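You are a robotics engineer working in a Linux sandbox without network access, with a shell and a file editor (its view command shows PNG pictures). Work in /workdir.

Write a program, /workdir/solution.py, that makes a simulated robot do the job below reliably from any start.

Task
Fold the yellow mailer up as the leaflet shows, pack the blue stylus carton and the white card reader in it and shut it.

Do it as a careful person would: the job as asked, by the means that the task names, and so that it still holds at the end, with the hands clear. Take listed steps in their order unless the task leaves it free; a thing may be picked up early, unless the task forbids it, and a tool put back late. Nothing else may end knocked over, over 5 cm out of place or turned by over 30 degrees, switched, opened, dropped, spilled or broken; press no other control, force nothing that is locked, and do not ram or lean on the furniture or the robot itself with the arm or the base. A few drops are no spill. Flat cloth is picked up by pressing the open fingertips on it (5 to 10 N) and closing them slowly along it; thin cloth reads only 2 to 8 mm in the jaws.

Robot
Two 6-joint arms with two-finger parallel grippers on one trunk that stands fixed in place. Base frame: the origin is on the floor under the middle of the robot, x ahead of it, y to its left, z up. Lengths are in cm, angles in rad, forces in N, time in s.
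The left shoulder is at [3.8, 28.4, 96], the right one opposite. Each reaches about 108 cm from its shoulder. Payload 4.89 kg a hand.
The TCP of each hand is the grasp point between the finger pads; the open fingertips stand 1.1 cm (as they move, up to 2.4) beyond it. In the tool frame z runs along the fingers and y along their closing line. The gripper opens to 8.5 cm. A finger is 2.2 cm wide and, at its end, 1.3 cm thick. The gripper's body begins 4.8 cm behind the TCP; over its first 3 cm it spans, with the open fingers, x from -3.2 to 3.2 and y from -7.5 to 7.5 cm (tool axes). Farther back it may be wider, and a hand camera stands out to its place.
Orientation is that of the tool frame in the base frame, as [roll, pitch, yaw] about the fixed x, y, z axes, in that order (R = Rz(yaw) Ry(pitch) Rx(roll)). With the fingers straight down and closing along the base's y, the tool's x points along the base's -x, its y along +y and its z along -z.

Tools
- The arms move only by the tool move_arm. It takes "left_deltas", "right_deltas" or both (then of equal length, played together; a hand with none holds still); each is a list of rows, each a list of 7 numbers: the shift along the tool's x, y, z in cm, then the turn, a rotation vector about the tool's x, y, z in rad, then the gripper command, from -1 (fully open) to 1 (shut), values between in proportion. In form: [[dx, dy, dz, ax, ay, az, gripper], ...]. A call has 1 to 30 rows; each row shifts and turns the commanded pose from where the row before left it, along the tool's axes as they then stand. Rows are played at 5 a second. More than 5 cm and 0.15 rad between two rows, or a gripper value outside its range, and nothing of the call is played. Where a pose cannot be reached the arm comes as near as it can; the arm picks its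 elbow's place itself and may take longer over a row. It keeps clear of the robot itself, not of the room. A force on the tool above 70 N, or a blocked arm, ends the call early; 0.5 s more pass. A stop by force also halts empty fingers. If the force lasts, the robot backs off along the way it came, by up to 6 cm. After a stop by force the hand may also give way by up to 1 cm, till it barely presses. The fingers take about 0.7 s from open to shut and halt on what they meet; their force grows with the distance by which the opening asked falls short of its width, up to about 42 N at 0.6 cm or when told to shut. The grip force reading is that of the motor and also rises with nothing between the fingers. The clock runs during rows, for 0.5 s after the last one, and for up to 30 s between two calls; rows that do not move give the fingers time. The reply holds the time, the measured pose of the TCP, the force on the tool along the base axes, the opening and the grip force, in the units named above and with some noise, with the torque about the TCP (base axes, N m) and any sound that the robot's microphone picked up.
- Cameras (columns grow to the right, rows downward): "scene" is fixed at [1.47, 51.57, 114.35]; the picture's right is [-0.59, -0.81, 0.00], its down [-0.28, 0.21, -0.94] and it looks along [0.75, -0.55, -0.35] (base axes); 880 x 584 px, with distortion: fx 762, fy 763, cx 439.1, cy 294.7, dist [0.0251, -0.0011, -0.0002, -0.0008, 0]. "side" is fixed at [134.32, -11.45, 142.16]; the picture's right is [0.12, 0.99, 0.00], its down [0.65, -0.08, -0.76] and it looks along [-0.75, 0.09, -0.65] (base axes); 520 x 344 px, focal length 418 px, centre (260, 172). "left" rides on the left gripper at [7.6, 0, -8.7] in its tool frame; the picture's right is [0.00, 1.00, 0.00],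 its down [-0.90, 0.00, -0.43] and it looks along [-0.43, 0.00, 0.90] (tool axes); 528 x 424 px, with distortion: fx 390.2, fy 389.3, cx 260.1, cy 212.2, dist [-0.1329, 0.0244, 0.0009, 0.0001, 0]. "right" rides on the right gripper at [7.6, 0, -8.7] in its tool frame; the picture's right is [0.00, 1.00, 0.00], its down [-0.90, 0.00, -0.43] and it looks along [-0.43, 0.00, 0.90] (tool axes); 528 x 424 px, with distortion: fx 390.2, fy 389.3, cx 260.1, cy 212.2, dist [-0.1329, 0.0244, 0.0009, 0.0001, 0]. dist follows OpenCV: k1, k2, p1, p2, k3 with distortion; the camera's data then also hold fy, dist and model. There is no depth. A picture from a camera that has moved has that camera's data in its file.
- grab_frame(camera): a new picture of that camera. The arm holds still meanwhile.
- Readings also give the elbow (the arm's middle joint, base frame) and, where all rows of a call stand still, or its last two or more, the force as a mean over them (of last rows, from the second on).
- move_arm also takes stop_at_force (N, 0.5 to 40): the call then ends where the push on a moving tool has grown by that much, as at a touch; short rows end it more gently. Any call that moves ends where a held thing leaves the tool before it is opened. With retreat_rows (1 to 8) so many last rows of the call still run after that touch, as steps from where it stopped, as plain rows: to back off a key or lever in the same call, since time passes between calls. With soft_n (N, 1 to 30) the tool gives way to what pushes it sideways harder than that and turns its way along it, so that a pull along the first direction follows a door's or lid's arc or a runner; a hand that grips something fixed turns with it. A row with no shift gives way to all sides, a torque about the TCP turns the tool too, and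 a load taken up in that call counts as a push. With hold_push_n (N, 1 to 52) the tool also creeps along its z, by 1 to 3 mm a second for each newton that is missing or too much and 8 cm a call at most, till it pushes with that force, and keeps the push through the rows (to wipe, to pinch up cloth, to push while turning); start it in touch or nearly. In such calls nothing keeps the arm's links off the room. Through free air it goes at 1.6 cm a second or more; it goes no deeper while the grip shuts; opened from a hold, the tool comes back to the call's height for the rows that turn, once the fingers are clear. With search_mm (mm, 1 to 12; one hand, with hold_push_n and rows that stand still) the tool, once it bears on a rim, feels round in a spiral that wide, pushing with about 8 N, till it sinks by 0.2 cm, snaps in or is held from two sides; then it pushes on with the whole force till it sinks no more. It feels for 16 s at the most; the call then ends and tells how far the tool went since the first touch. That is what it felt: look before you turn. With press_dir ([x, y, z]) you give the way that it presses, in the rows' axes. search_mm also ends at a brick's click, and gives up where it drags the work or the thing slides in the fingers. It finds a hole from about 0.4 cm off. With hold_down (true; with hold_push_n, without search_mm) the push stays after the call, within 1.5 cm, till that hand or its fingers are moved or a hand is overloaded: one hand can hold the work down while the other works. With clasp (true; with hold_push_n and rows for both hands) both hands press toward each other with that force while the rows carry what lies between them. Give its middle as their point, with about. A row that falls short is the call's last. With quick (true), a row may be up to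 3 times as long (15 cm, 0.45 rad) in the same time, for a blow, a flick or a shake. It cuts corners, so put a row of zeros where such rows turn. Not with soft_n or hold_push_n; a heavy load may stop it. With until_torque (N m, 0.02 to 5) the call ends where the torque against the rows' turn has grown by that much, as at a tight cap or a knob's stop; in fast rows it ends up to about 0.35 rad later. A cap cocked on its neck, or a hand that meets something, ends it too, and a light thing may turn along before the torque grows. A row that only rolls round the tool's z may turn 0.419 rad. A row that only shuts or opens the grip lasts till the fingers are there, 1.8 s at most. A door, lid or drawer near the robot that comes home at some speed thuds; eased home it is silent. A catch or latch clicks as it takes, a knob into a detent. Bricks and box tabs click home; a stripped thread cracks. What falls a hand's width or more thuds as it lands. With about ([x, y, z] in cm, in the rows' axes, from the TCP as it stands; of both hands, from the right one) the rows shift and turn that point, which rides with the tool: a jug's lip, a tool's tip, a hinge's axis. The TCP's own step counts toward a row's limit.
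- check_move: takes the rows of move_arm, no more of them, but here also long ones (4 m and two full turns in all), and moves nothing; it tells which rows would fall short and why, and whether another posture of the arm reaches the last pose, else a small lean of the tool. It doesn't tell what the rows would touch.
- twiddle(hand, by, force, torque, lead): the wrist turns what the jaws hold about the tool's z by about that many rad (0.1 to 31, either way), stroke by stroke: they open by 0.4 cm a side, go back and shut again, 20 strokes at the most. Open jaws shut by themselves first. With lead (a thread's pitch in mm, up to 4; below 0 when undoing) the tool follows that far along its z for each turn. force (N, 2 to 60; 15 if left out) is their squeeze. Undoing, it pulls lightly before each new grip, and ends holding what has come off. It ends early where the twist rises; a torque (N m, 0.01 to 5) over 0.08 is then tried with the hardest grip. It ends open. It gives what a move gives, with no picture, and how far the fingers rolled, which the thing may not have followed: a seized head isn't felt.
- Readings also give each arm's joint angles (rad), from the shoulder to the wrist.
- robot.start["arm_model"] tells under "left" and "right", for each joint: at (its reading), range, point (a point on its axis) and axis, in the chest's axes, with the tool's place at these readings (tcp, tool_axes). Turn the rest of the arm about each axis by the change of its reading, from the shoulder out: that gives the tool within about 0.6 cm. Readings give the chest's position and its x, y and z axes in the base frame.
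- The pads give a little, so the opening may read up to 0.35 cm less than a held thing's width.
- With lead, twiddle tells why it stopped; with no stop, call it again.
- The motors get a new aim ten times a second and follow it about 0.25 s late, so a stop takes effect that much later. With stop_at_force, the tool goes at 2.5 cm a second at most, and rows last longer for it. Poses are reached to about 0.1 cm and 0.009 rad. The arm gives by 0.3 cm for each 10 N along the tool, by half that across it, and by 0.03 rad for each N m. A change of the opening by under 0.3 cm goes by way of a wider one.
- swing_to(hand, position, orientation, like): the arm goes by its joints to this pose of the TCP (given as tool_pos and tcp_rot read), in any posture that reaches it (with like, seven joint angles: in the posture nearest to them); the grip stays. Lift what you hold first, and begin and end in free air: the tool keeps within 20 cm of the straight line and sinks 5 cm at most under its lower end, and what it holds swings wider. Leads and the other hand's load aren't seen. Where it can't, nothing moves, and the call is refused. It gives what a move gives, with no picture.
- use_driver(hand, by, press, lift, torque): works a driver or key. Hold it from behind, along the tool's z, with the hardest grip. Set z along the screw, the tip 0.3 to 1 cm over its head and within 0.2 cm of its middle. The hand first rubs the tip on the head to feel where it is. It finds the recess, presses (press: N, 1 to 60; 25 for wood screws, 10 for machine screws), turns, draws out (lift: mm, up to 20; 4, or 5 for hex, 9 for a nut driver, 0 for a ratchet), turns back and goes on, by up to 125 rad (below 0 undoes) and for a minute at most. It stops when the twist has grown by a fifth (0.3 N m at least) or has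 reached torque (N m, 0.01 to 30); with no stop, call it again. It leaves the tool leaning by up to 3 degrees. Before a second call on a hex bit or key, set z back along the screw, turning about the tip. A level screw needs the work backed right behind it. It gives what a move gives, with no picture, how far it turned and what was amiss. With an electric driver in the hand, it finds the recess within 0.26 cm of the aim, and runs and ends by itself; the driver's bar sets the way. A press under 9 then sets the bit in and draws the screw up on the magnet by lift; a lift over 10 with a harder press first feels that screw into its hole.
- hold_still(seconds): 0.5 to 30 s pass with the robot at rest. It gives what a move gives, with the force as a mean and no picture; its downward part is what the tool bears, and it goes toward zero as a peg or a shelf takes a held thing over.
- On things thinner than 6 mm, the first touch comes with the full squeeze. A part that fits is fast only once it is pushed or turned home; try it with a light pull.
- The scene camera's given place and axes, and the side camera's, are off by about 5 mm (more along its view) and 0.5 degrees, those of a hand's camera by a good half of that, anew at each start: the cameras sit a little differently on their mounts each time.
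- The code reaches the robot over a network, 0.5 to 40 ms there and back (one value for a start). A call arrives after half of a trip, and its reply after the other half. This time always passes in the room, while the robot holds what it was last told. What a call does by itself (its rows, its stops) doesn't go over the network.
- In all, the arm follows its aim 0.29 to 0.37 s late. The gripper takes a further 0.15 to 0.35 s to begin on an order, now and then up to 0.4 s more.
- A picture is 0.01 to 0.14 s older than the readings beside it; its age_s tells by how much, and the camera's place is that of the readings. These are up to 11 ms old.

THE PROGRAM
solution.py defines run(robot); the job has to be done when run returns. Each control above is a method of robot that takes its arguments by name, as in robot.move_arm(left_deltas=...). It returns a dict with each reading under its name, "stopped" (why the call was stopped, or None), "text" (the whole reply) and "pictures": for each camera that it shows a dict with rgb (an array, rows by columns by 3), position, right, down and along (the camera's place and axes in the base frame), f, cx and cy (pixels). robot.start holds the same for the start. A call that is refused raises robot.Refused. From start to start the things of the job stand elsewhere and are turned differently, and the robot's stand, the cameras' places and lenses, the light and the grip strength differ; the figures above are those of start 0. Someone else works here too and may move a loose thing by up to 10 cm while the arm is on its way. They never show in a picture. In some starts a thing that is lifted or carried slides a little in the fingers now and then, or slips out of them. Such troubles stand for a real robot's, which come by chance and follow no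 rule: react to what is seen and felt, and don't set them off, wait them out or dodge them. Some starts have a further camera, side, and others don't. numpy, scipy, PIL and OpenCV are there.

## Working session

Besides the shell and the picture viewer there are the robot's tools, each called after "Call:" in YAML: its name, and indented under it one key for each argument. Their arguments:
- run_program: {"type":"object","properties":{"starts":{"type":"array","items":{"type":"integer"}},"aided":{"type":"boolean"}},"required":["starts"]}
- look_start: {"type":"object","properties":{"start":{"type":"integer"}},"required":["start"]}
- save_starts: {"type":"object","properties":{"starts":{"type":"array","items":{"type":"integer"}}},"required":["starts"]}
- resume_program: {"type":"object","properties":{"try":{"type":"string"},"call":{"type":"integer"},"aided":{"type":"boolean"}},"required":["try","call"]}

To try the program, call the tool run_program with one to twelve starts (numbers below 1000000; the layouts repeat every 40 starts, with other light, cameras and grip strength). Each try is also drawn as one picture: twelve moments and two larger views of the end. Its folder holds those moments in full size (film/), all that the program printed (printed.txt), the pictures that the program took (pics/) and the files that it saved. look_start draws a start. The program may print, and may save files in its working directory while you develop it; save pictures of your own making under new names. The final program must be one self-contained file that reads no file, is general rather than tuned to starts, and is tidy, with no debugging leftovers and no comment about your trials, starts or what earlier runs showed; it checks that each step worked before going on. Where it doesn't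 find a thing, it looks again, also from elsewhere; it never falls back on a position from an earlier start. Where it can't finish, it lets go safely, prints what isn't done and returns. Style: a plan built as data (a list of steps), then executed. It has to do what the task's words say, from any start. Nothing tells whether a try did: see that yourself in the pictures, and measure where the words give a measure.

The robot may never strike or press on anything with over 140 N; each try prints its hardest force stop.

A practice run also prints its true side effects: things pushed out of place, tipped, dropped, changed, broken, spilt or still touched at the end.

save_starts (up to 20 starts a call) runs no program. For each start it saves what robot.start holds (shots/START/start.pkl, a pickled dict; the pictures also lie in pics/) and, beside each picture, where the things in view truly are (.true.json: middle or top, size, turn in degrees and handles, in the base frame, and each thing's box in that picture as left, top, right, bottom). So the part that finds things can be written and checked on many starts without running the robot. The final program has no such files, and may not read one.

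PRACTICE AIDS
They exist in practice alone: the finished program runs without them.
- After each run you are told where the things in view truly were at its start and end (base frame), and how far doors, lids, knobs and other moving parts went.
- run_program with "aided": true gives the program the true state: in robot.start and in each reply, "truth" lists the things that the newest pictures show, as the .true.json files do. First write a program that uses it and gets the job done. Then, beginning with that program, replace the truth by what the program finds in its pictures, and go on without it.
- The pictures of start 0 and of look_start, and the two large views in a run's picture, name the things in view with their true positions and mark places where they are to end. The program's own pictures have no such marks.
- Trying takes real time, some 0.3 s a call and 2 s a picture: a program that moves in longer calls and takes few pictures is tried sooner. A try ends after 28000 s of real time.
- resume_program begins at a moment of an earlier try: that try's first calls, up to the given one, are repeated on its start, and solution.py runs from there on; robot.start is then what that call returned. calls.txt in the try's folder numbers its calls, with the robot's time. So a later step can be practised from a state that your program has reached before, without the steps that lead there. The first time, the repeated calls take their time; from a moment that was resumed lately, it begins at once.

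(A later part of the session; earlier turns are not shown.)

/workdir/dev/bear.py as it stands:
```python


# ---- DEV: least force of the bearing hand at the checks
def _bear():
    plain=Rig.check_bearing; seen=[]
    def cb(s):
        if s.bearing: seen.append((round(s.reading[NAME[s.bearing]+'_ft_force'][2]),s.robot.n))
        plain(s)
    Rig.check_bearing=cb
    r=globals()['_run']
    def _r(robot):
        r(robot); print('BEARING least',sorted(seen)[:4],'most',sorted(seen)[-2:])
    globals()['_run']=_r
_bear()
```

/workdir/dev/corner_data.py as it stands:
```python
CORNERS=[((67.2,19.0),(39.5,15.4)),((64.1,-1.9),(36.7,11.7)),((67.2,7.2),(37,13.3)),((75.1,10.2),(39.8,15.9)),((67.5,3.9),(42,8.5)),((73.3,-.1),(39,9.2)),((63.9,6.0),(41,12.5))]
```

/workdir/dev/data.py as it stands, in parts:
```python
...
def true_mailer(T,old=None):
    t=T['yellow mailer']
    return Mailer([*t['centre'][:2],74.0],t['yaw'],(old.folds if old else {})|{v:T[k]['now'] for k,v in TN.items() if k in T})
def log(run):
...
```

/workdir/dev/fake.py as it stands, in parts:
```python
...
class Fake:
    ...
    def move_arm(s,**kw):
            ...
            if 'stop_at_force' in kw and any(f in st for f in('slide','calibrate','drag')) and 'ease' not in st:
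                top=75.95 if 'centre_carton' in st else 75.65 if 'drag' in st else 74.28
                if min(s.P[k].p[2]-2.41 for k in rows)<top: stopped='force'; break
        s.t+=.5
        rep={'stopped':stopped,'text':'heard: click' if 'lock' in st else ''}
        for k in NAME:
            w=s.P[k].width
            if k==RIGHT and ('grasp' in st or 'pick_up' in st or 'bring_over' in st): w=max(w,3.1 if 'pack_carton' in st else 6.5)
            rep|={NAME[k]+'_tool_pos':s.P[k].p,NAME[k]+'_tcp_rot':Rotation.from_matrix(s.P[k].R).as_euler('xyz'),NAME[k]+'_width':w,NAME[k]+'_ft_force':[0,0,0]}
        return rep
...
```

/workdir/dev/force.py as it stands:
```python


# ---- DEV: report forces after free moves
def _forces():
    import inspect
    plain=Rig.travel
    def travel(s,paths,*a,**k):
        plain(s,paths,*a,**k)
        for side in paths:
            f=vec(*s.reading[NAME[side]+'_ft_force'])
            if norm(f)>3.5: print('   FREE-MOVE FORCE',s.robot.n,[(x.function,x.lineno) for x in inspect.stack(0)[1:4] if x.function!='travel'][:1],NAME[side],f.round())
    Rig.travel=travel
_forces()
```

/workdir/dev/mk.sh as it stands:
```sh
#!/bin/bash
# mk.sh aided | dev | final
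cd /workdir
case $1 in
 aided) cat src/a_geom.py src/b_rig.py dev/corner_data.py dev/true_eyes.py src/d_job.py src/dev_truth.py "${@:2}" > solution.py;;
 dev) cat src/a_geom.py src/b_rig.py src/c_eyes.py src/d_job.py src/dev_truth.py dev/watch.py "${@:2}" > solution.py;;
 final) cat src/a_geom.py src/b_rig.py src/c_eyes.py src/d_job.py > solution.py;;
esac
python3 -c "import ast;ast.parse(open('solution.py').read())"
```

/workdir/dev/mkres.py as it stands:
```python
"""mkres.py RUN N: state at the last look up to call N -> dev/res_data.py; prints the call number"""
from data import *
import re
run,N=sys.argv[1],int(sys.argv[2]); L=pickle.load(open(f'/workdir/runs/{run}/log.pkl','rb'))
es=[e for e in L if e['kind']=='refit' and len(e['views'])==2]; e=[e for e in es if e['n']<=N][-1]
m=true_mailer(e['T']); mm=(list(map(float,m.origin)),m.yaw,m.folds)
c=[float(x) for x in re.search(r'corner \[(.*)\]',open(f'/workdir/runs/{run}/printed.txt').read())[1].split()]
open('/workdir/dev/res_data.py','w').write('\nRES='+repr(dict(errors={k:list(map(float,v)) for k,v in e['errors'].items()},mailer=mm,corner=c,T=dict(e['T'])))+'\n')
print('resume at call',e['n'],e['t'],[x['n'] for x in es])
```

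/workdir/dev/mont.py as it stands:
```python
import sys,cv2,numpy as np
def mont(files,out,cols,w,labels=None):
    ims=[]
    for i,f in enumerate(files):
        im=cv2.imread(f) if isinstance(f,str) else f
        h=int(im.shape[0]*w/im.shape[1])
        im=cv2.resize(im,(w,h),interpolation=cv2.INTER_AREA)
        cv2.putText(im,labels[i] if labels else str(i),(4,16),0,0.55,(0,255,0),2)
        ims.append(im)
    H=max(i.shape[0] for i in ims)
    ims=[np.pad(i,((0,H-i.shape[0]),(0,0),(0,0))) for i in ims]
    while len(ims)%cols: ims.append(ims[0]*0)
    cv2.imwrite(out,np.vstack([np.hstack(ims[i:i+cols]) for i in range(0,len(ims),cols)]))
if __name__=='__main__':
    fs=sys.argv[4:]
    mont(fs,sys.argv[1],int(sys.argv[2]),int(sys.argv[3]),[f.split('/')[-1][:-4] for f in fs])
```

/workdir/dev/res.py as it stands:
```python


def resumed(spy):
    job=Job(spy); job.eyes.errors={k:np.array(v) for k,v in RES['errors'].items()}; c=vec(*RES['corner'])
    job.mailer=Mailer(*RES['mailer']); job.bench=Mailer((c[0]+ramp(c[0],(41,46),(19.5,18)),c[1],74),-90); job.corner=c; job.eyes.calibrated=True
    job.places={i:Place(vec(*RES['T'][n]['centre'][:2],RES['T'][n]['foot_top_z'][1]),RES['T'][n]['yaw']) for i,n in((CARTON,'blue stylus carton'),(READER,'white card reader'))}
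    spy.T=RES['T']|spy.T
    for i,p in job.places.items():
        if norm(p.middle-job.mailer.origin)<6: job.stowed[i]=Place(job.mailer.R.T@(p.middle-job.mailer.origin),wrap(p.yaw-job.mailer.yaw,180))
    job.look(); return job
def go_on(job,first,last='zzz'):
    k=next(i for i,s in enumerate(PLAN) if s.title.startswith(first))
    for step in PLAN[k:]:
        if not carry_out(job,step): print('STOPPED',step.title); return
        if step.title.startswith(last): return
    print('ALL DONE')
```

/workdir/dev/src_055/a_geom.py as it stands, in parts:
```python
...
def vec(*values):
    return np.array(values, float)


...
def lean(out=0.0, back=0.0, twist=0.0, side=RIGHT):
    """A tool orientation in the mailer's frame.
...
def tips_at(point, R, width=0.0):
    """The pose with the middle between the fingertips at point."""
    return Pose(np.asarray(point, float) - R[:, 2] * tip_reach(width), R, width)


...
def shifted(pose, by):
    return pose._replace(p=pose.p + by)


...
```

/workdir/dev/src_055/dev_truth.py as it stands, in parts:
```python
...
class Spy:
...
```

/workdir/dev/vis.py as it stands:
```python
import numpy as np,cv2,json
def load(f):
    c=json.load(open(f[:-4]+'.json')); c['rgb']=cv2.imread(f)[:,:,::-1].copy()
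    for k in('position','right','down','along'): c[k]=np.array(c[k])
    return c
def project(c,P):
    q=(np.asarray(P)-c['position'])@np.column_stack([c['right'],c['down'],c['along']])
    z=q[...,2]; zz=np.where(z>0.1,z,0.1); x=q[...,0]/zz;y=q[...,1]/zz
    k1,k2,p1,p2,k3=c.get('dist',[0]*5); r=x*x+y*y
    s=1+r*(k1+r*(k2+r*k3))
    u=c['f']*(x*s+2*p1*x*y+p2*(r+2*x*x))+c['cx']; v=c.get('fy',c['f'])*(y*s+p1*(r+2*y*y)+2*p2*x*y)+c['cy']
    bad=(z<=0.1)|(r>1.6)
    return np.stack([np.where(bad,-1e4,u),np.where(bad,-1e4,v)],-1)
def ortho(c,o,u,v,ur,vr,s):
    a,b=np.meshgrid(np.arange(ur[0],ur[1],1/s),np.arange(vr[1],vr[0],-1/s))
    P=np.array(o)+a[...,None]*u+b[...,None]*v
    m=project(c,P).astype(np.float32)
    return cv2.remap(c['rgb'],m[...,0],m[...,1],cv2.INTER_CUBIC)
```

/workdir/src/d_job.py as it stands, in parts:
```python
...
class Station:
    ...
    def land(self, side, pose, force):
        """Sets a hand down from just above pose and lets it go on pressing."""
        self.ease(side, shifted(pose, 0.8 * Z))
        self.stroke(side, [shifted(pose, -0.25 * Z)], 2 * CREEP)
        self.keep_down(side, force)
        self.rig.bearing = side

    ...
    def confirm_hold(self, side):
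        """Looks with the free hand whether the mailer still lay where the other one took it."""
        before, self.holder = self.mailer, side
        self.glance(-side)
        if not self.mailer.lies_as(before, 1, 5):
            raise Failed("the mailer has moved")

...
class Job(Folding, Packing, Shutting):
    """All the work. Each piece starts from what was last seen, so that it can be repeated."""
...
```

```bash
cd /workdir; export OMP_NUM_THREADS=1; sed -i "s/NAME\[k\]+'_ft_force':\[0,0,0\]/NAME[k]+'_ft_force':[0,0,30]/" dev/fake.py dev/fake2.py; (cd dev && python3 mkres.py 047_start54 278 | tail -1); cat > dev/x3.py <<'E'
def _run(robot):
    job=resumed(robot); plain=Job.steady; us=[10.3,9.85]
    def steady(self,side):
        if not us: return plain(self,side)
        u=us.pop(0); print('STEADY at',u)
        pose = tips_at((u * side, -0.3, 5.95-(u-9.4)*.3), lean(17, 0, 90, side), 6.5)
        self.travel(side, shifted(pose, vec(6 * side, 0, 8)), shifted(pose, 2 * Z))
        self.land(side, pose, 30)
        self.confirm_hold(side); print('   force',self.rig.reading['left_ft_force'])
    Job.steady=steady
    go_on(job,'fold the tuck')
E
dev/mk.sh dev dev/res_data.py dev/res.py dev/force.py dev/x3.py dev/bear.py
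```

```text
resume at call 278 701.9 [8, 15, 22, 24, 46, 72, 116, 136, 156, 193, 224, 255, 278, 293, 304, 315, 326]
```

Call:
resume_program:
  try: "047_start54"
  call: 278
  aided: true

```text
start 54: the program ran to its end; ended at 927 s after 100 calls; force stops 0; side effects: none; picture: runs/060_start54/film.png
truly, at the start (base frame, cm): yellow mailer middle [72.5, -3.7, 74.1], turned -47.0 degrees; blue stylus carton middle [102.8, -3.6, 74.8], turned -25.0 degrees; yellow mailer inside top [72.8, -3.5, 74.3], turned -47.0 degrees; white card reader middle [94.9, -10.9, 74.8], turned 53.0 degrees; yellow mailer right front ear middle [73.9, -17.0, 74.1], turned to -0.0 degrees (shut 90.0, open 0.0); yellow mailer left inner wall middle [60.2, 9.6, 74.1], turned to -0.0 degrees (shut 90.0, open 0.0); yellow mailer right inner wall middle [84.8, -17.1, 74.1], turned to -0.0 degrees (shut 90.0, open 0.0); yellow mailer left wall top middle [62.3, 7.3, 74.1], turned to -0.0 degrees (shut 90.0, open 0.0); magnifying glass middle [70.0, -60.1, 82.9], turned -131.0 degrees; yellow mailer right wall top middle [82.6, -14.8, 74.1], turned to -0.0 degrees (shut 90.0, open 0.0); yellow mailer left back ear middle [71.0, 9.5, 74.1], turned to 0.0 degrees (shut 90.0, open 0.0); yellow mailer right outer wall middle [80.4, -12.4, 74.1], turned to -0.0 degrees (shut 90.0, open 0.0); yellow mailer left outer wall middle [64.5, 4.9, 74.1], turned to -0.0 degrees (shut 90.0, open 0.0); yellow mailer left lid wing middle [77.6, 14.3, 74.1], turned to 0.0 degrees (shut 90.0, open 0.0); yellow mailer front wall middle [66.6, -9.2, 74.1], turned to 0.0 degrees (shut 90.0, open 0.0); paperback middle [93.1, -63.3, 90.9], turned -135.0 degrees
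truly, at the end (base frame, cm): yellow mailer middle [63.7, 10.5, 74.1], turned -87.0 degrees; blue stylus carton middle [62.3, 10.3, 75.1], turned 88.0 degrees; white card reader middle [66.3, 10.7, 75.1], turned 93.0 degrees; yellow mailer right wall top middle [64.2, 2.0, 80.0], turned to 87.1 degrees (shut 90.0, open 0.0); yellow mailer left wall top middle [63.2, 19.0, 80.0], turned to 84.6 degrees (shut 90.0, open 0.0); yellow mailer right front ear middle [61.0, 1.8, 77.2], turned to 89.4 degrees (shut 90.0, open 0.0); yellow mailer left front ear middle [60.0, 18.8, 77.2], turned to 89.4 degrees (shut 90.0, open 0.0); yellow mailer right lid wing middle [64.3, 2.8, 77.6], turned to 88.9 degrees (shut 90.0, open 0.0); yellow mailer right outer wall middle [64.3, 1.6, 77.1], turned to 89.5 degrees (shut 90.0, open 0.0); yellow mailer right inner wall middle [64.2, 2.3, 77.2], turned to 92.2 degrees (shut 90.0, open 0.0); yellow mailer lid middle [63.8, 10.5, 79.7], turned to 91.6 degrees (shut 90.0, open 0.0); yellow mailer left lid wing middle [63.4, 18.2, 77.6], turned to 89.0 degrees (shut 90.0, open 0.0); yellow mailer left outer wall middle [63.2, 19.3, 77.1], turned to 89.5 degrees (shut 90.0, open 0.0); yellow mailer left inner wall middle [63.3, 18.6, 77.2], turned to 94.6 degrees (shut 90.0, open 0.0); yellow mailer front wall middle [58.3, 10.1, 77.0], turned to 83.1 degrees (shut 90.0, open 0.0); yellow mailer tuck flap middle [58.9, 10.2, 76.9], turned to 87.7 degrees (shut 90.0, open 0.0)
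truly, parts that move: yellow mailer right front ear turns from 90 (shut) to 0 (open) degrees: -0 at the start, -0 to 90 on the way, 89.4 at the end; yellow mailer left inner wall turns from 90 (shut) to 0 (open) degrees: -0 at the start, -0 to 94.8 on the way, 94.6 at the end; yellow mailer right inner wall turns from 90 (shut) to 0 (open) degrees: -0 at the start, -0 to 92.2 on the way, 92.2 at the end; yellow mailer left wall top turns from 90 (shut) to 0 (open) degrees: -0 at the start, -0 to 87.9 on the way, 84.6 at the end; yellow mailer right wall top turns from 90 (shut) to 0 (open) degrees: -0 at the start, -0 to 90.2 on the way, 87.1 at the end; yellow mailer left back ear turns from 90 (shut) to 0 (open) degrees: 0 at the start, 0 to 89.5 on the way, 89.4 at the end; yellow mailer right outer wall turns from 90 (shut) to 0 (open) degrees: -0 at the start, -0 to 90.4 on the way, 89.5 at the end; yellow mailer left outer wall turns from 90 (shut) to 0 (open) degrees: -0 at the start, -0 to 90.4 on the way, 89.5 at the end
#2 t706  front=84 back=84 tuck=17 feL=89 beL=89 outerL=89 topL=88 innerL=91 feR=89 beR=89 outerR=89 topR=90 innerR=89 @ 63.0 11.3 74.1 -87.0 0
#15 t733  tuck=58
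#34 t781  back=88 topL=86 innerL=93 wingL=89 topR=88 innerR=91 @ 63.3 11.4 74.1 -87.0 0
#53 t829  wingR=88 @ 63.6 10.6 74.1 -87.0 0
    stylus [60.4 11.1 76. ] 94.0 own [-0.67 -3.17  2.  ]
    stylus [62.2 10.4 76. ] 88.0 own [ 0.13 -1.41  2.  ]
STEADY at 10.3
   force [-0.2, 0.4, 0.3]
tuck the lid in: the hand that held the mailer down has lost it
STEADY at 9.85
   force [-3.3, -0.4, 27.6]
#100 t926  back=91 lid=92 tuck=88
   eye#100 2 a0.99 d(0.04,0.14,0.00,0.4) front89/83
ALL DONE
BEARING least [(0, 78), (23, 61), (24, 59), (25, 60)] most [(30, 90), (30, 93)]
```

```bash
cd /workdir; cat > dev/quiet.py <<'E'


Spy.show=lambda s,tag='':None
E
dev/mk.sh dev dev/force.py dev/bear.py dev/quiet.py
```

```text
(no output)
```

Call:
run_program:
  starts: [53,62,67,48]
  aided: true

```text
start 53: the program ran to its end; ended at 909 s after 384 calls; force stops 0; side effects: none; picture: runs/061_start53/film.png
truly, at the start (base frame, cm): yellow mailer middle [74.3, 14.1, 74.1], turned -110.0 degrees; blue stylus carton middle [99.9, -10.3, 74.8], turned -48.0 degrees; yellow mailer inside top [74.7, 14.0, 74.3], turned -110.0 degrees; white card reader middle [95.6, -19.9, 74.8], turned 92.0 degrees; yellow mailer right inner wall middle [68.0, -2.9, 74.1], turned to -0.0 degrees (shut 90.0, open 0.0); yellow mailer right wall top middle [69.1, 0.1, 74.1], turned to -0.0 degrees (shut 90.0, open 0.0); yellow mailer right outer wall middle [70.2, 3.1, 74.1], turned to -0.0 degrees (shut 90.0, open 0.0); yellow mailer left front ear middle [70.7, 27.0, 74.1], turned to -0.0 degrees (shut 90.0, open 0.0); yellow mailer front wall middle [66.8, 16.9, 74.1], turned to 0.0 degrees (shut 90.0, open 0.0); yellow mailer right front ear middle [63.2, 6.8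, 74.1], turned to -0.0 degrees (shut 90.0, open 0.0); magnifying glass middle [70.0, -53.0, 82.9], turned -131.0 degrees; yellow mailer right back ear middle [78.0, 1.3, 74.1], turned to 0.0 degrees (shut 90.0, open 0.0); yellow mailer left outer wall middle [78.4, 25.1, 74.1], turned to -0.0 degrees (shut 90.0, open 0.0); yellow mailer left wall top middle [79.6, 28.2, 74.1], turned to -0.0 degrees (shut 90.0, open 0.0); yellow mailer left inner wall middle [80.7, 31.1, 74.1], turned to -0.0 degrees (shut 90.0, open 0.0); yellow mailer right lid wing middle [85.9, -0.6, 74.1], turned to 0.0 degrees (shut 90.0, open 0.0)
truly, at the end (base frame, cm): yellow mailer middle [63.2, 19.2, 74.1], turned -94.0 degrees; blue stylus carton middle [61.8, 19.2, 75.1], turned 86.0 degrees; yellow mailer inside top [63.6, 19.2, 74.3], turned -94.0 degrees; white card reader middle [65.9, 19.2, 75.1], turned 87.0 degrees; yellow mailer right wall top middle [62.6, 10.7, 80.0], turned to 85.6 degrees (shut 90.0, open 0.0); yellow mailer left wall top middle [63.7, 27.7, 79.9], turned to 92.0 degrees (shut 90.0, open 0.0); yellow mailer right front ear middle [59.4, 11.0, 77.1], turned to 89.4 degrees (shut 90.0, open 0.0); yellow mailer left front ear middle [60.5, 27.9, 77.1], turned to 89.4 degrees (shut 90.0, open 0.0); yellow mailer right lid wing middle [62.8, 11.5, 77.6], turned to 89.0 degrees (shut 90.0, open 0.0); yellow mailer right outer wall middle [62.6, 10.4, 77.1], turned to 89.5 degrees (shut 90.0, open 0.0); yellow mailer right inner wall middle [62.6, 11.1, 77.2], turned to 93.7 degrees (shut 90.0, open 0.0); yellow mailer left lid wing middle [63.8, 27.0, 77.6], turned to 88.9 degrees (shut 90.0, open 0.0); yellow mailer left outer wall middle [63.7, 28.1, 77.1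], turned to 89.5 degrees (shut 90.0, open 0.0); yellow mailer left inner wall middle [63.7, 27.4, 77.1], turned to 87.2 degrees (shut 90.0, open 0.0); yellow mailer lid middle [63.2, 19.2, 79.7], turned to 91.4 degrees (shut 90.0, open 0.0); yellow mailer right back ear middle [65.4, 10.6, 76.9], turned to 89.5 degrees (shut 90.0, open 0.0)
truly, parts that move: yellow mailer right inner wall turns from 90 (shut) to 0 (open) degrees: -0 at the start, -0 to 137.2 on the way, 93.7 at the end; yellow mailer right wall top turns from 90 (shut) to 0 (open) degrees: -0 at the start, -0.1 to 89 on the way, 85.6 at the end; yellow mailer right outer wall turns from 90 (shut) to 0 (open) degrees: -0 at the start, -8.3 to 90.5 on the way, 89.5 at the end; yellow mailer left front ear turns from 90 (shut) to 0 (open) degrees: -0 at the start, -67.6 to 154.8 on the way, 89.4 at the end; yellow mailer front wall turns from 90 (shut) to 0 (open) degrees: 0 at the start, 0 to 158 on the way, 84.3 at the end; yellow mailer right front ear turns from 90 (shut) to 0 (open) degrees: -0 at the start, -67.6 to 154.5 on the way, 89.4 at the end; yellow mailer right back ear turns from 90 (shut) to 0 (open) degrees: 0 at the start, -21.7 to 154.2 on the way, 89.5 at the end; yellow mailer left outer wall turns from 90 (shut) to 0 (open) degrees: -0 at the start, -0 to 90.5 on the way, 89.5 at the end
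    stylus [ 99.9 -10.3  75.7] -48.0
    card r [ 95.6 -19.9  75.6] 92.0
corner [42.72 19.66]
   FREE-MOVE FORCE 127 [('turn_ear', 1408)] right [  2. -10.   7.]
   FREE-MOVE FORCE 148 [('turn_ear', 1408)] left [2. 3. 2.]
   ! 185 heard: click
   eye#194 2 a0.89 d(0.00,0.02,-0.01,-0.2) feL84/89
   ! 214 heard: click
    stylus [86.6 -8.2 75.7] -49.0
    offset -0.2 true [ 0.08 -0.04  2.13] 0
    stylus [61.9 19.2 76. ] 87.0 own [ 0.44 -0.78  2.  ]
    stylus [60.9 19.3 76. ] 87.0 own [ 0.39 -1.78  2.  ]
    card r [ 89.6 -18.   75.6] 92.0
    card r [65.3 19.5 75.9] 87.0 own [-0.04  2.6   1.9 ]
fold the left wing: the wing has caught on the finger
   eye#346 2 a0.87 d(-0.03,0.10,-0.01,0.0) lid-5/-0
    stylus [61.4 19.8 76. ] 87.0 own [-0.62 -1.63  2.  ]
    stylus [61.7 19.1 76. ] 87.0 own [ 0.17 -1.39  2.  ]
   eye#371 1 a0.86 d(-0.33,0.06,-0.01,-0.2)
The mailer is folded, packed and shut.
BEARING least [(23, 352), (24, 353), (26, 354), (26, 355)] most [(36, 188), (37, 85)]

start 62: the program ran to its end; ended at 915 s after 376 calls; force stops 0; side effects: none; picture: runs/061_start62/film.png
truly, at the start (base frame, cm): yellow mailer middle [73.3, 11.4, 74.1], turned -153.0 degrees; blue stylus carton middle [99.4, 2.2, 74.8], turned -115.0 degrees; yellow mailer inside top [73.5, 11.0, 74.3], turned -153.0 degrees; white card reader middle [94.5, -13.4, 74.8], turned -91.0 degrees; yellow mailer front wall middle [69.7, 18.5, 74.1], turned to 0.0 degrees (shut 90.0, open 0.0); yellow mailer left front ear middle [79.3, 23.3, 74.1], turned to -0.0 degrees (shut 90.0, open 0.0); yellow mailer right front ear middle [60.2, 13.6, 74.1], turned to -0.0 degrees (shut 90.0, open 0.0); yellow mailer right lid wing middle [71.7, -7.3, 74.1], turned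 to 0.0 degrees (shut 90.0, open 0.0); magnifying glass middle [66.5, -56.6, 82.9], turned -131.0 degrees; yellow mailer left outer wall middle [83.8, 16.7, 74.1], turned to -0.0 degrees (shut 90.0, open 0.0); yellow mailer right back ear middle [67.3, -0.5, 74.1], turned to 0.0 degrees (shut 90.0, open 0.0); leaflet middle [97.5, 35.1, 87.3], turned -41.0 degrees; yellow mailer tuck flap middle [83.9, -9.6, 74.1], turned to -0.0 degrees (shut 90.0, open 0.0); yellow mailer left wall top middle [86.7, 18.1, 74.1], turned to -0.0 degrees (shut 90.0, open 0.0); yellow mailer right outer wall middle [62.8, 6.1, 74.1], turned to -0.0 degrees (shut 90.0, open 0.0); yellow mailer left inner wall middle [89.5, 19.5, 74.1], turned to -0.0 degrees (shut 90.0, open 0.0)
truly, at the end (base frame, cm): yellow mailer middle [60.6, 13.9, 74.1], turned -91.0 degrees; blue stylus carton middle [59.1, 13.7, 75.1], turned -92.0 degrees; yellow mailer inside top [61.0, 13.8, 74.3], turned -91.0 degrees; white card reader middle [63.3, 14.0, 75.1], turned -91.0 degrees; yellow mailer right wall top middle [60.4, 5.3, 80.0], turned to 88.2 degrees (shut 90.0, open 0.0); yellow mailer left wall top middle [60.7, 22.4, 79.9], turned to 93.7 degrees (shut 90.0, open 0.0); yellow mailer right front ear middle [57.3, 5.4, 77.1], turned to 89.4 degrees (shut 90.0, open 0.0); yellow mailer left front ear middle [57.6, 22.4, 77.1], turned to 89.4 degrees (shut 90.0, open 0.0); yellow mailer right lid wing middle [60.6, 6.1, 77.6], turned to 88.9 degrees (shut 90.0, open 0.0); yellow mailer right outer wall middle [60.4, 5.0, 77.1], turned to 89.5 degrees (shut 90.0, open 0.0); yellow mailer right inner wall middle [60.4, 5.7, 77.2], turned to 91.1 degrees (shut 90.0, open 0.0); yellow mailer left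 lid wing middle [60.9, 21.6, 77.6], turned to 88.9 degrees (shut 90.0, open 0.0); yellow mailer left outer wall middle [60.7, 22.7, 77.1], turned to 89.5 degrees (shut 90.0, open 0.0); yellow mailer left inner wall middle [60.7, 22.0, 77.1], turned to 85.6 degrees (shut 90.0, open 0.0); yellow mailer lid middle [60.7, 13.9, 79.7], turned to 91.8 degrees (shut 90.0, open 0.0); yellow mailer right back ear middle [63.3, 5.3, 76.9], turned to 89.4 degrees (shut 90.0, open 0.0)
truly, parts that move: yellow mailer front wall turns from 90 (shut) to 0 (open) degrees: 0 at the start, -0.1 to 158.4 on the way, 84.8 at the end; yellow mailer left front ear turns from 90 (shut) to 0 (open) degrees: -0 at the start, -69.1 to 156.5 on the way, 89.4 at the end; yellow mailer right front ear turns from 90 (shut) to 0 (open) degrees: -0 at the start, -69.1 to 153.7 on the way, 89.4 at the end; yellow mailer right lid wing turns from 90 (shut) to 0 (open) degrees: 0 at the start, 0 to 145 on the way, 88.9 at the end; yellow mailer left outer wall turns from 90 (shut) to 0 (open) degrees: -0 at the start, -0 to 90.5 on the way, 89.5 at the end; yellow mailer right back ear turns from 90 (shut) to 0 (open) degrees: 0 at the start, -23.4 to 151.3 on the way, 89.4 at the end; yellow mailer tuck flap turns from 90 (shut) to 0 (open) degrees: -0 at the start, -2.7 to 116.1 on the way, 87.6 at the end; yellow mailer left wall top turns from 90 (shut) to 0 (open) degrees: -0 at the start, -0.1 to 95 on the way, 93.7 at the end
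    stylus [99.4  2.2 75.7] -115.0
    card r [ 94.5 -13.4  75.6] -91.0
corner [39.5 14.8]
   ! 190 heard: click
   ! 224 heard: click
    stylus [86.1 -7.5 75.7] -115.0
    offset 0.2 true [ 0.41 -0.04  2.09] 0
    stylus [59.5 14.4 76. ] -92.0 own [ 0.31 -0.59  2.  ]
    stylus [58.6 14.5 76. ] -92.0 own [ 0.23 -1.5   2.  ]
    card r [ 88.5 -13.4  75.6] -91.0
    card r [62.8 14.6 75.9] -91.0 own [0.05 2.7  1.9 ]
   eye#338 2 a0.91 d(-0.00,0.16,-0.02,0.4) lid-7/-1
   eye#352 1 a0.88 d(-0.01,0.24,-0.02,0.2)
    stylus [59.1 13.7 76. ] -91.0 own [ 0.22 -1.4   2.  ]
   eye#363 1 a0.86 d(-0.09,0.23,-0.02,0.2)
The mailer is folded, packed and shut.
BEARING least [(25, 344), (25, 347), (26, 345), (26, 346)] most [(36, 198), (37, 196)]

start 67: the program ran to its end; ended at 918 s after 386 calls; force stops 0; side effects: none; picture: runs/061_start67/film.png
truly, at the start (base frame, cm): yellow mailer middle [70.9, 1.6, 74.1], turned -27.0 degrees; blue stylus carton middle [89.5, -21.7, 74.8], turned 161.0 degrees; yellow mailer inside top [71.1, 2.0, 74.3], turned -27.0 degrees; white card reader middle [95.2, 1.5, 74.8], turned 180.0 degrees; magnifying glass middle [66.5, -56.6, 82.9], turned -131.0 degrees; paperback middle [89.6, -59.8, 90.9], turned -135.0 degrees; book middle [89.2, -63.5, 93.7], turned -135.0 degrees; book middle [86.9, -65.9, 93.7], turned -135.0 degrees; paperback middle [80.8, -68.6, 90.9], turned -135.0 degrees; book middle [84.5, -68.2, 93.7], turned -135.0 degrees; paperback middle [79.1, -70.2, 90.9], turned -135.0 degrees; yellow mailer left inner wall middle [54.8, 9.9, 74.1], turned to -0.0 degrees (shut 90.0, open 0.0); yellow mailer left wall top middle [57.6, 8.5, 74.1], turned to -0.0 degrees (shut 90.0, open 0.0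); yellow mailer left back ear middle [65.0, 13.6, 74.1], turned to 0.0 degrees (shut 90.0, open 0.0); book middle [78.8, -73.9, 93.7], turned -135.0 degrees; yellow mailer left lid wing middle [69.5, 20.3, 74.1], turned to 0.0 degrees (shut 90.0, open 0.0)
truly, at the end (base frame, cm): yellow mailer middle [59.7, 16.0, 74.1], turned -87.0 degrees; blue stylus carton middle [58.4, 16.1, 75.1], turned -89.0 degrees; yellow mailer inside top [60.1, 16.0, 74.3], turned -87.0 degrees; white card reader middle [62.4, 16.0, 75.1], turned -87.0 degrees; yellow mailer left wall top middle [59.3, 24.5, 79.9], turned to 91.6 degrees (shut 90.0, open 0.0); yellow mailer right wall top middle [60.1, 7.4, 80.0], turned to 84.8 degrees (shut 90.0, open 0.0); yellow mailer right front ear middle [56.9, 7.3, 77.1], turned to 89.4 degrees (shut 90.0, open 0.0); yellow mailer left front ear middle [56.2, 24.3, 77.1], turned to 89.4 degrees (shut 90.0, open 0.0); yellow mailer left lid wing middle [59.5, 23.7, 77.6], turned to 89.6 degrees (shut 90.0, open 0.0); yellow mailer right lid wing middle [60.2, 8.2, 77.6], turned to 89.0 degrees (shut 90.0, open 0.0); yellow mailer left outer wall middle [59.3, 24.8, 77.1], turned to 89.5 degrees (shut 90.0, open 0.0); yellow mailer left inner wall middle [59.4, 24.1, 77.1], turned to 87.7 degrees (shut 90.0, open 0.0); yellow mailer right outer wall middle [60.1, 7.1, 77.1], turned to 89.5 degrees (shut 90.0, open 0.0); yellow mailer right inner wall middle [60.1, 7.8, 77.2], turned to 94.4 degrees (shut 90.0, open 0.0); yellow mailer lid middle [59.8, 16.0, 79.7], turned to 91.4 degrees (shut 90.0, open 0.0); yellow mailer left back ear middle [62.2, 24.6, 76.9], turned to 89.5 degrees (shut 90.0, open 0.0)
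truly, parts that move: yellow mailer left inner wall turns from 90 (shut) to 0 (open) degrees: -0 at the start, -0 to 134.5 on the way, 87.7 at the end; yellow mailer left wall top turns from 90 (shut) to 0 (open) degrees: -0 at the start, -0.1 to 92.9 on the way, 91.6 at the end; yellow mailer left back ear turns from 90 (shut) to 0 (open) degrees: 0 at the start, -21.6 to 155.5 on the way, 89.5 at the end; yellow mailer left lid wing turns from 90 (shut) to 0 (open) degrees: 0 at the start, 0 to 139.3 on the way, 89.6 at the end; yellow mailer front wall turns from 90 (shut) to 0 (open) degrees: 0 at the start, 0 to 156.7 on the way, 84.1 at the end; yellow mailer right front ear turns from 90 (shut) to 0 (open) degrees: -0 at the start, -63.4 to 160.1 on the way, 89.4 at the end; yellow mailer right outer wall turns from 90 (shut) to 0 (open) degrees: -0 at the start, -11.2 to 90.5 on the way, 89.5 at the end; yellow mailer left front ear turns from 90 (shut) to 0 (open) degrees: -0 at the start, -63.4 to 155.7 on the way, 89.4 at the end
    stylus [ 89.5 -21.7  75.7] 161.0
    card r [95.2  1.5 75.6] 180.0
corner [38.85 16.03]
   eye#90 1 a0.84 d(-0.02,-0.11,-0.02,0.0) front86/77
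   FREE-MOVE FORCE 134 [('turn_ear', 1408)] right [ 3. -6.  4.]
   ! 195 heard: click
   eye#204 2 a0.88 d(0.08,0.04,-0.02,-0.6) feL83/89
   ! 225 heard: click
    offset 0.1 true [ 0.21 -0.04  1.73] 0
    stylus [58.6 16.  76. ] -87.0 own [ 0.16 -0.71  2.  ]
    stylus [57.7 16.  76. ] -89.0 own [ 0.12 -1.61  2.  ]
    card r [85.1 -6.5 75.6] 180.0
    card r [62.  16.2 75.9] -87.0 own [0.14 2.7  1.9 ]
fold the left wing: the wing has caught on the finger
    stylus [58.1 16.7 76. ] -89.0 own [-0.78 -1.56  2.  ]
   eye#362 1 a0.77 d(-0.04,0.21,-0.02,-0.4) tuck59/68
    stylus [58.3 16.1 76. ] -89.0 own [-0.17 -1.39  2.  ]
The mailer is folded, packed and shut.
BEARING least [(24, 354), (24, 355), (24, 357), (25, 356)] most [(38, 67), (40, 85)]

start 48: the program ran to its end; ended at 943 s after 388 calls; force stops 0; side effects: none; picture: runs/061_start48/film.png
truly, at the start (base frame, cm): yellow mailer middle [68.6, 5.3, 74.1], turned -43.0 degrees; blue stylus carton middle [97.3, 2.4, 74.8], turned -29.0 degrees; yellow mailer inside top [68.8, 5.6, 74.3], turned -43.0 degrees; white card reader middle [90.0, -18.2, 74.8], turned -163.0 degrees; magnifying glass middle [73.5, -56.6, 82.9], turned -131.0 degrees; yellow mailer left inner wall middle [55.3, 17.6, 74.1], turned to -0.0 degrees (shut 90.0, open 0.0); yellow mailer left wall top middle [57.6, 15.5, 74.1], turned to -0.0 degrees (shut 90.0, open 0.0); yellow mailer left outer wall middle [60.0, 13.3, 74.1], turned to -0.0 degrees (shut 90.0, open 0.0); yellow mailer left back ear middle [66.1, 18.4, 74.1], turned to 0.0 degrees (shut 90.0, open 0.0); yellow mailer left front ear middle [55.3, 6.8, 74.1], turned to -0.0 degrees (shut 90.0, open 0.0); yellow mailer right front ear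 middle [71.0, -7.8, 74.1], turned to -0.0 degrees (shut 90.0, open 0.0); yellow mailer left lid wing middle [72.3, 23.7, 74.1], turned to 0.0 degrees (shut 90.0, open 0.0); yellow mailer right inner wall middle [81.8, -7.1, 74.1], turned to -0.0 degrees (shut 90.0, open 0.0); yellow mailer right wall top middle [79.5, -4.9, 74.1], turned to -0.0 degrees (shut 90.0, open 0.0); paperback middle [96.6, -59.8, 90.9], turned -135.0 degrees; yellow mailer right outer wall middle [77.2, -2.7, 74.1], turned to -0.0 degrees (shut 90.0, open 0.0)
truly, at the end (base frame, cm): yellow mailer middle [64.7, 15.6, 74.1], turned -88.0 degrees; blue stylus carton middle [63.4, 15.7, 75.1], turned 93.0 degrees; yellow mailer inside top [65.1, 15.6, 74.3], turned -88.0 degrees; white card reader middle [67.6, 15.6, 75.1], turned -88.0 degrees; yellow mailer right wall top middle [65.0, 7.1, 80.0], turned to 86.4 degrees (shut 90.0, open 0.0); yellow mailer left wall top middle [64.4, 24.1, 80.0], turned to 87.6 degrees (shut 90.0, open 0.0); yellow mailer right front ear middle [61.7, 7.0, 77.1], turned to 89.4 degrees (shut 90.0, open 0.0); yellow mailer left front ear middle [61.2, 24.0, 77.1], turned to 89.4 degrees (shut 90.0, open 0.0); yellow mailer right lid wing middle [65.1, 7.9, 77.6], turned to 89.0 degrees (shut 90.0, open 0.0); yellow mailer left lid wing middle [64.6, 23.3, 77.6], turned to 88.9 degrees (shut 90.0, open 0.0); yellow mailer right outer wall middle [65.0, 6.7, 77.1], turned to 89.5 degrees (shut 90.0, open 0.0); yellow mailer right inner wall middle [65.0, 7.4, 77.2], turned to 92.9 degrees (shut 90.0, open 0.0); yellow mailer left outer wall middle [64.4, 24.4, 77.1], turned to 89.5 degrees (shut 90.0, open 0.0); yellow mailer left inner wall middle [64.4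, 23.7, 77.2], turned to 91.7 degrees (shut 90.0, open 0.0); yellow mailer lid middle [64.8, 15.6, 79.7], turned to 91.8 degrees (shut 90.0, open 0.0); yellow mailer right back ear middle [67.8, 7.2, 76.9], turned to 89.4 degrees (shut 90.0, open 0.0)
truly, parts that move: yellow mailer left inner wall turns from 90 (shut) to 0 (open) degrees: -0 at the start, -0.1 to 136 on the way, 91.7 at the end; yellow mailer left wall top turns from 90 (shut) to 0 (open) degrees: -0 at the start, -0 to 90 on the way, 87.6 at the end; yellow mailer left outer wall turns from 90 (shut) to 0 (open) degrees: -0 at the start, -0 to 90.5 on the way, 89.5 at the end; yellow mailer left back ear turns from 90 (shut) to 0 (open) degrees: 0 at the start, -22.7 to 156.8 on the way, 89.4 at the end; yellow mailer left front ear turns from 90 (shut) to 0 (open) degrees: -0 at the start, -68.1 to 160.3 on the way, 89.4 at the end; yellow mailer right front ear turns from 90 (shut) to 0 (open) degrees: -0 at the start, -68.1 to 153.4 on the way, 89.4 at the end; yellow mailer left lid wing turns from 90 (shut) to 0 (open) degrees: 0 at the start, 0 to 145.6 on the way, 88.9 at the end; yellow mailer right inner wall turns from 90 (shut) to 0 (open) degrees: -0 at the start, -0.1 to 136.9 on the way, 92.9 at the end
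    stylus [97.3  2.4 75.7] -29.0
    card r [ 90.  -18.2  75.6] -163.0
   item err card reader 8 [-1.31  1.38  0.29]
corner [45.06 15.7 ]
   item err card reader 15 [-1.25  1.4   0.29]
   eye#87 1 a0.86 d(-0.08,0.01,-0.01,-0.3) front88/82
   FREE-MOVE FORCE 139 [('turn_ear', 1408)] right [ 1. -6.  4.]
   FREE-MOVE FORCE 190 [('roll', 1469)] left [ 4. -5.  4.]
   ! 197 heard: click
   eye#207 2 a0.90 d(0.09,0.12,-0.01,-0.1) topL59/89
   ! 228 heard: click
    stylus [88.3 -5.2 75.7] -24.0
    offset 0.3 true [0.39 0.01 2.25] 1
    stylus [63.8 15.7 76. ] 92.0 own [-0.02 -0.7   2.  ]
    stylus [62.8 15.7 76. ] 93.0 own [-0.06 -1.7   2.  ]
    card r [67.4 15.8 75.9] -88.0 own [-0.   2.8  1.9]
   eye#335 1 a0.87 d(-0.06,0.09,-0.01,-0.4) topL58/86
    stylus [63.1 14.8 76. ] 93.0 own [ 0.62 -1.53  2.  ]
   eye#364 1 a0.88 d(-0.10,0.19,-0.01,0.1) topL57/88
    stylus [63.3 15.6 76. ] 93.0 own [-0.15 -1.3   2.  ]
   eye#375 1 a0.88 d(-0.30,0.26,-0.01,0.5)
The mailer is folded, packed and shut.
BEARING least [(24, 359), (25, 356), (25, 360), (26, 357)] most [(37, 97), (37, 201)]
```

```bash
cd /workdir; export OMP_NUM_THREADS=1; cat > dev/wq.py <<'E'
from data import *
import pickle,glob
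for run in ['061_start53','061_start62','061_start67','061_start48']:
    L=pickle.load(open(f'/workdir/runs/{run}/log.pkl','rb'))
    print(run)
    es=[e for e in L if e['kind']=='refit' and e['n']>275]
    for i,e in enumerate(es[:-3]):
        m=true_mailer(e['T']); f=m.folds; b=es[i+1]['before'][2]
        print('  ',e['n'],len(e['views']),'true',*[f"{k if isinstance(k,str) else k[0]+'LR'[k[1]>0]}={f[k]:.0f}/{b[k]:.0f}" for k in ('back','lid','tuck',('wing',-1),('wing',1))],m.origin[:2],m.yaw)
E
cd dev; python3 wq.py; for r in 53 62 67 48; do sed -n 296,330p ../runs/061_start$r/calls.txt | awk '{if(NR>1)printf "%d:%.1f%s ",$1,$2-p,($4=="grab_frame"?"g":""); p=$2}'; echo; done
```

```text
061_start53
   282 2 true back=84/84 lid=1/0 tuck=16/15 wingL=0/0 wingR=0/0 [62.7 19.6] -93.0
   286 1 true back=84/84 lid=1/0 tuck=16/16 wingL=0/0 wingR=0/0 [62.7 19.6] -93.0
   295 2 true back=84/84 lid=0/1 tuck=58/58 wingL=0/0 wingR=0/0 [62.6 19.6] -93.0
   300 1 true back=84/84 lid=0/1 tuck=58/58 wingL=0/0 wingR=0/0 [62.7 19.7] -93.0
   308 2 true back=89/90 lid=-1/-1 tuck=57/56 wingL=62/57 wingR=0/0 [62.8 19.6] -94.0
   313 1 true back=89/90 lid=-1/-1 tuck=57/56 wingL=62/57 wingR=0/0 [62.8 19.6] -94.0
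   327 2 true back=90/91 lid=-0/-1 tuck=57/57 wingL=88/87 wingR=0/0 [62.9 19.7] -93.0
   332 1 true back=90/91 lid=-0/-1 tuck=57/57 wingL=88/87 wingR=0/0 [62.9 19.6] -93.0
   346 2 true back=90/94 lid=-0/-5 tuck=57/58 wingL=88/88 wingR=88/88 [63.  19.1] -93.0
   360 1 true back=90/94 lid=-1/-6 tuck=58/58 wingL=88/88 wingR=88/88 [63.1 19.2] -93.0
061_start62
   277 1 true back=86/86 lid=1/-1 tuck=16/17 wingL=0/0 wingR=0/0 [60.1 14.7] -91.0
   287 2 true back=86/86 lid=1/-1 tuck=16/16 wingL=0/0 wingR=0/0 [60.1 14.7] -91.0
   291 1 true back=86/86 lid=-0/-1 tuck=16/16 wingL=0/0 wingR=0/0 [60.2 14.7] -91.0
   300 2 true back=86/86 lid=-0/-1 tuck=60/59 wingL=0/0 wingR=0/0 [60.2 14.7] -91.0
   305 1 true back=86/86 lid=-0/-1 tuck=60/59 wingL=0/0 wingR=0/0 [60.2 14.5] -91.0
   319 2 true back=87/89 lid=-0/-2 tuck=59/59 wingL=88/87 wingR=0/0 [60.3 14.6] -91.0
   324 1 true back=87/89 lid=-0/-2 tuck=59/59 wingL=88/87 wingR=0/0 [60.3 14.5] -91.0
   338 2 true back=87/92 lid=-1/-7 tuck=59/60 wingL=88/88 wingR=88/88 [60.5 13.8] -91.0
   352 1 true back=87/92 lid=-1/-6 tuck=59/60 wingL=88/88 wingR=88/88 [60.5 13.9] -91.0
061_start67
   284 2 true back=83/84 lid=1/-1 tuck=15/15 wingL=0/0 wingR=0/0 [59.3 16.2] -87.0
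   288 1 true back=83/84 lid=1/-1 tuck=15/15 wingL=0/0 wingR=-0/0 [59.3 16.2] -87.0
   297 2 true back=83/84 lid=-0/0 tuck=60/59 wingL=0/0 wingR=0/0 [59.2 16.3] -87.0
   302 1 true back=83/84 lid=-0/0 tuck=60/59 wingL=0/0 wingR=0/0 [59.2 16.4] -87.0
   310 2 true back=91/92 lid=-1/-2 tuck=58/57 wingL=58/58 wingR=0/0 [59.3 16.4] -88.0
   315 1 true back=91/92 lid=-1/-2 tuck=58/57 wingL=58/58 wingR=0/0 [59.3 16.4] -88.0
   329 2 true back=90/92 lid=-0/-2 tuck=58/58 wingL=90/89 wingR=0/0 [59.4 16.5] -88.0
   334 1 true back=90/92 lid=-0/-2 tuck=58/58 wingL=90/89 wingR=0/0 [59.5 16.5] -88.0
   348 2 true back=91/95 lid=1/-4 tuck=58/58 wingL=90/90 wingR=88/87 [59.7 16. ] -87.0
   362 1 true back=90/94 lid=-1/-4 tuck=68/59 wingL=90/90 wingR=88/87 [59.7 16. ] -87.0
061_start48
   281 2 true back=84/85 lid=1/-0 tuck=16/16 wingL=0/0 wingR=0/0 [64.5 15.7] -88.0
   288 1 true back=84/85 lid=1/-0 tuck=16/16 wingL=0/0 wingR=0/0 [64.5 15.7] -88.0
   298 2 true back=84/85 lid=1/-0 tuck=16/16 wingL=0/0 wingR=0/0 [64.6 15.7] -88.0
   302 1 true back=84/84 lid=-0/-0 tuck=16/16 wingL=0/0 wingR=0/0 [64.5 15.8] -88.0
   311 2 true back=84/85 lid=-0/-0 tuck=60/59 wingL=0/0 wingR=1/0 [64.5 15.7] -87.0
   316 1 true back=84/85 lid=-0/-0 tuck=60/59 wingL=0/0 wingR=1/0 [64.5 15.4] -88.0
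   330 2 true back=87/89 lid=-0/-2 tuck=59/59 wingL=88/87 wingR=1/0 [64.6 15.6] -88.0
   335 1 true back=87/89 lid=-0/-2 tuck=59/59 wingL=88/87 wingR=1/0 [64.7 15.5] -88.0
   350 2 true back=88/92 lid=-0/-4 tuck=59/59 wingL=88/88 wingR=87/87 [64.6 15.5] -87.0
   364 1 true back=88/92 lid=-0/-4 tuck=59/59 wingL=88/88 wingR=87/86 [64.6 15.5] -88.0
297:2.4 298:2.2 299:1.4 300:0.0g 301:3.3 302:7.1 303:3.4 304:3.0 305:2.9 306:1.2 307:0.0g 308:0.1g 309:6.5 310:2.3 311:2.3 312:1.4 313:0.0g 314:3.3 315:5.2 316:2.4 317:2.8 318:3.9 319:2.6 320:1.4 321:2.8 322:1.8 323:2.1 324:1.2 325:2.8 326:0.0g 327:0.1g 328:5.9 329:2.4 330:2.2 
297:3.1 298:3.1 299:0.0g 300:0.1g 301:5.9 302:2.5 303:2.3 304:1.5 305:0.0g 306:3.3 307:7.2 308:2.1 309:2.9 310:3.9 311:2.7 312:1.5 313:2.7 314:1.9 315:2.0 316:1.3 317:2.7 318:0.1g 319:0.1g 320:6.6 321:2.5 322:2.1 323:1.5 324:0.0g 325:3.4 326:7.2 327:3.0 328:2.8 329:3.9 330:2.7 
297:0.0g 298:6.0 299:2.4 300:2.2 301:1.3 302:0.1g 303:3.1 304:6.9 305:3.6 306:3.0 307:2.5 308:1.2 309:0.0g 310:0.1g 311:6.3 312:2.6 313:2.1 314:1.4 315:0.0g 316:3.2 317:5.1 318:1.8 319:2.8 320:3.8 321:2.5 322:1.4 323:2.6 324:1.9 325:2.0 326:1.2 327:2.6 328:0.0g 329:0.1g 330:6.1 
297:0.0g 298:0.1g 299:3.8 300:2.5 301:1.7 302:0.0g 303:3.4 304:4.5 305:2.4 306:1.9 307:1.5 308:3.1 309:3.1 310:0.0g 311:0.1g 312:6.2 313:2.3 314:2.1 315:1.5 316:0.0g 317:3.3 318:7.2 319:2.1 320:2.9 321:3.9 322:2.7 323:1.4 324:2.5 325:2.3 326:2.1 327:1.3 328:2.6 329:0.1g 330:0.1g 
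```

```bash
cd /workdir; export OMP_NUM_THREADS=1; dev/mk.sh final; cp solution.py dev/sol_062.py; rm -rf dev/src_062; cp -r src dev/src_062; diff dev/sol_055.py solution.py; awk 'length>100' solution.py; grep -n -i "truth\|open(\|pickle\|debug\|start [0-9]\|DEV" solution.py; python3 -m pyflakes solution.py 2>&1 | head
```

```text
289a290
>         self.bearing = None  # the hand that has been set down to go on pressing
299a301,304
>     def check_bearing(self):
>         if self.bearing and self.reading[NAME[self.bearing] + "_ft_force"][2] < 10:
>             raise Failed("the hand that held the mailer down has lost it")
> 
330a336,337
>         if self.bearing in paths:
>             self.bearing = None
331a339
>             self.check_bearing()
986a995
>         self.rig.bearing = side
1040a1050
>         self.rig.bearing = None
1657a1668,1675
>     def sweep_tray(self):
>         """Passes in over the right wall, to lay down what has slipped in and stands on its end."""
>         over, *inside = (tips_at((u, 1.8, height), lean(0, -17))
>                          for u, height in ((8.9, 6.7), (6.5, 6.7), (5.5, 5.5), (-1, 5.5)))
>         self.travel(RIGHT, shifted(over, vec(0, -2, 7)), shifted(over, 2 * Z))
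>         self.ease(RIGHT, over, *inside)
>         self.travel(RIGHT, shifted(inside[-1], vec(0, -2, 7)), speed=BRISK)
> 
1659,1660c1677,1680
<         if READER in self.carried and self.inspect(READER):
<             return
---
>         if READER in self.carried:
>             self.sweep_tray()
>             if self.inspect(READER):
>                 return
1756,1759c1776,1779
<         if self.rig.feel(self.in_base(side, map(closing, span(start, 44, 5))), 10, 0.5):
<             raise Failed("the lid has caught on something")
<         tilts = (*span(44, 48, 0.6), 48, *span(48, 56, 0.5), *span(56, 90, 3))
<         self.stroke(side, map(closing, tilts), 0.5)
---
>         tucking = (*span(44, 48, 0.6), 48, *span(48, 56, 0.5), *span(56, 90, 3))
>         for tilts, force in ((span(start, 44, 5), 10), (tucking, 35)):
>             if self.rig.feel(self.in_base(side, map(closing, tilts)), force, 0.5):
>                 raise Failed("the lid has caught on something")
python3.13: No module named pyflakes
```

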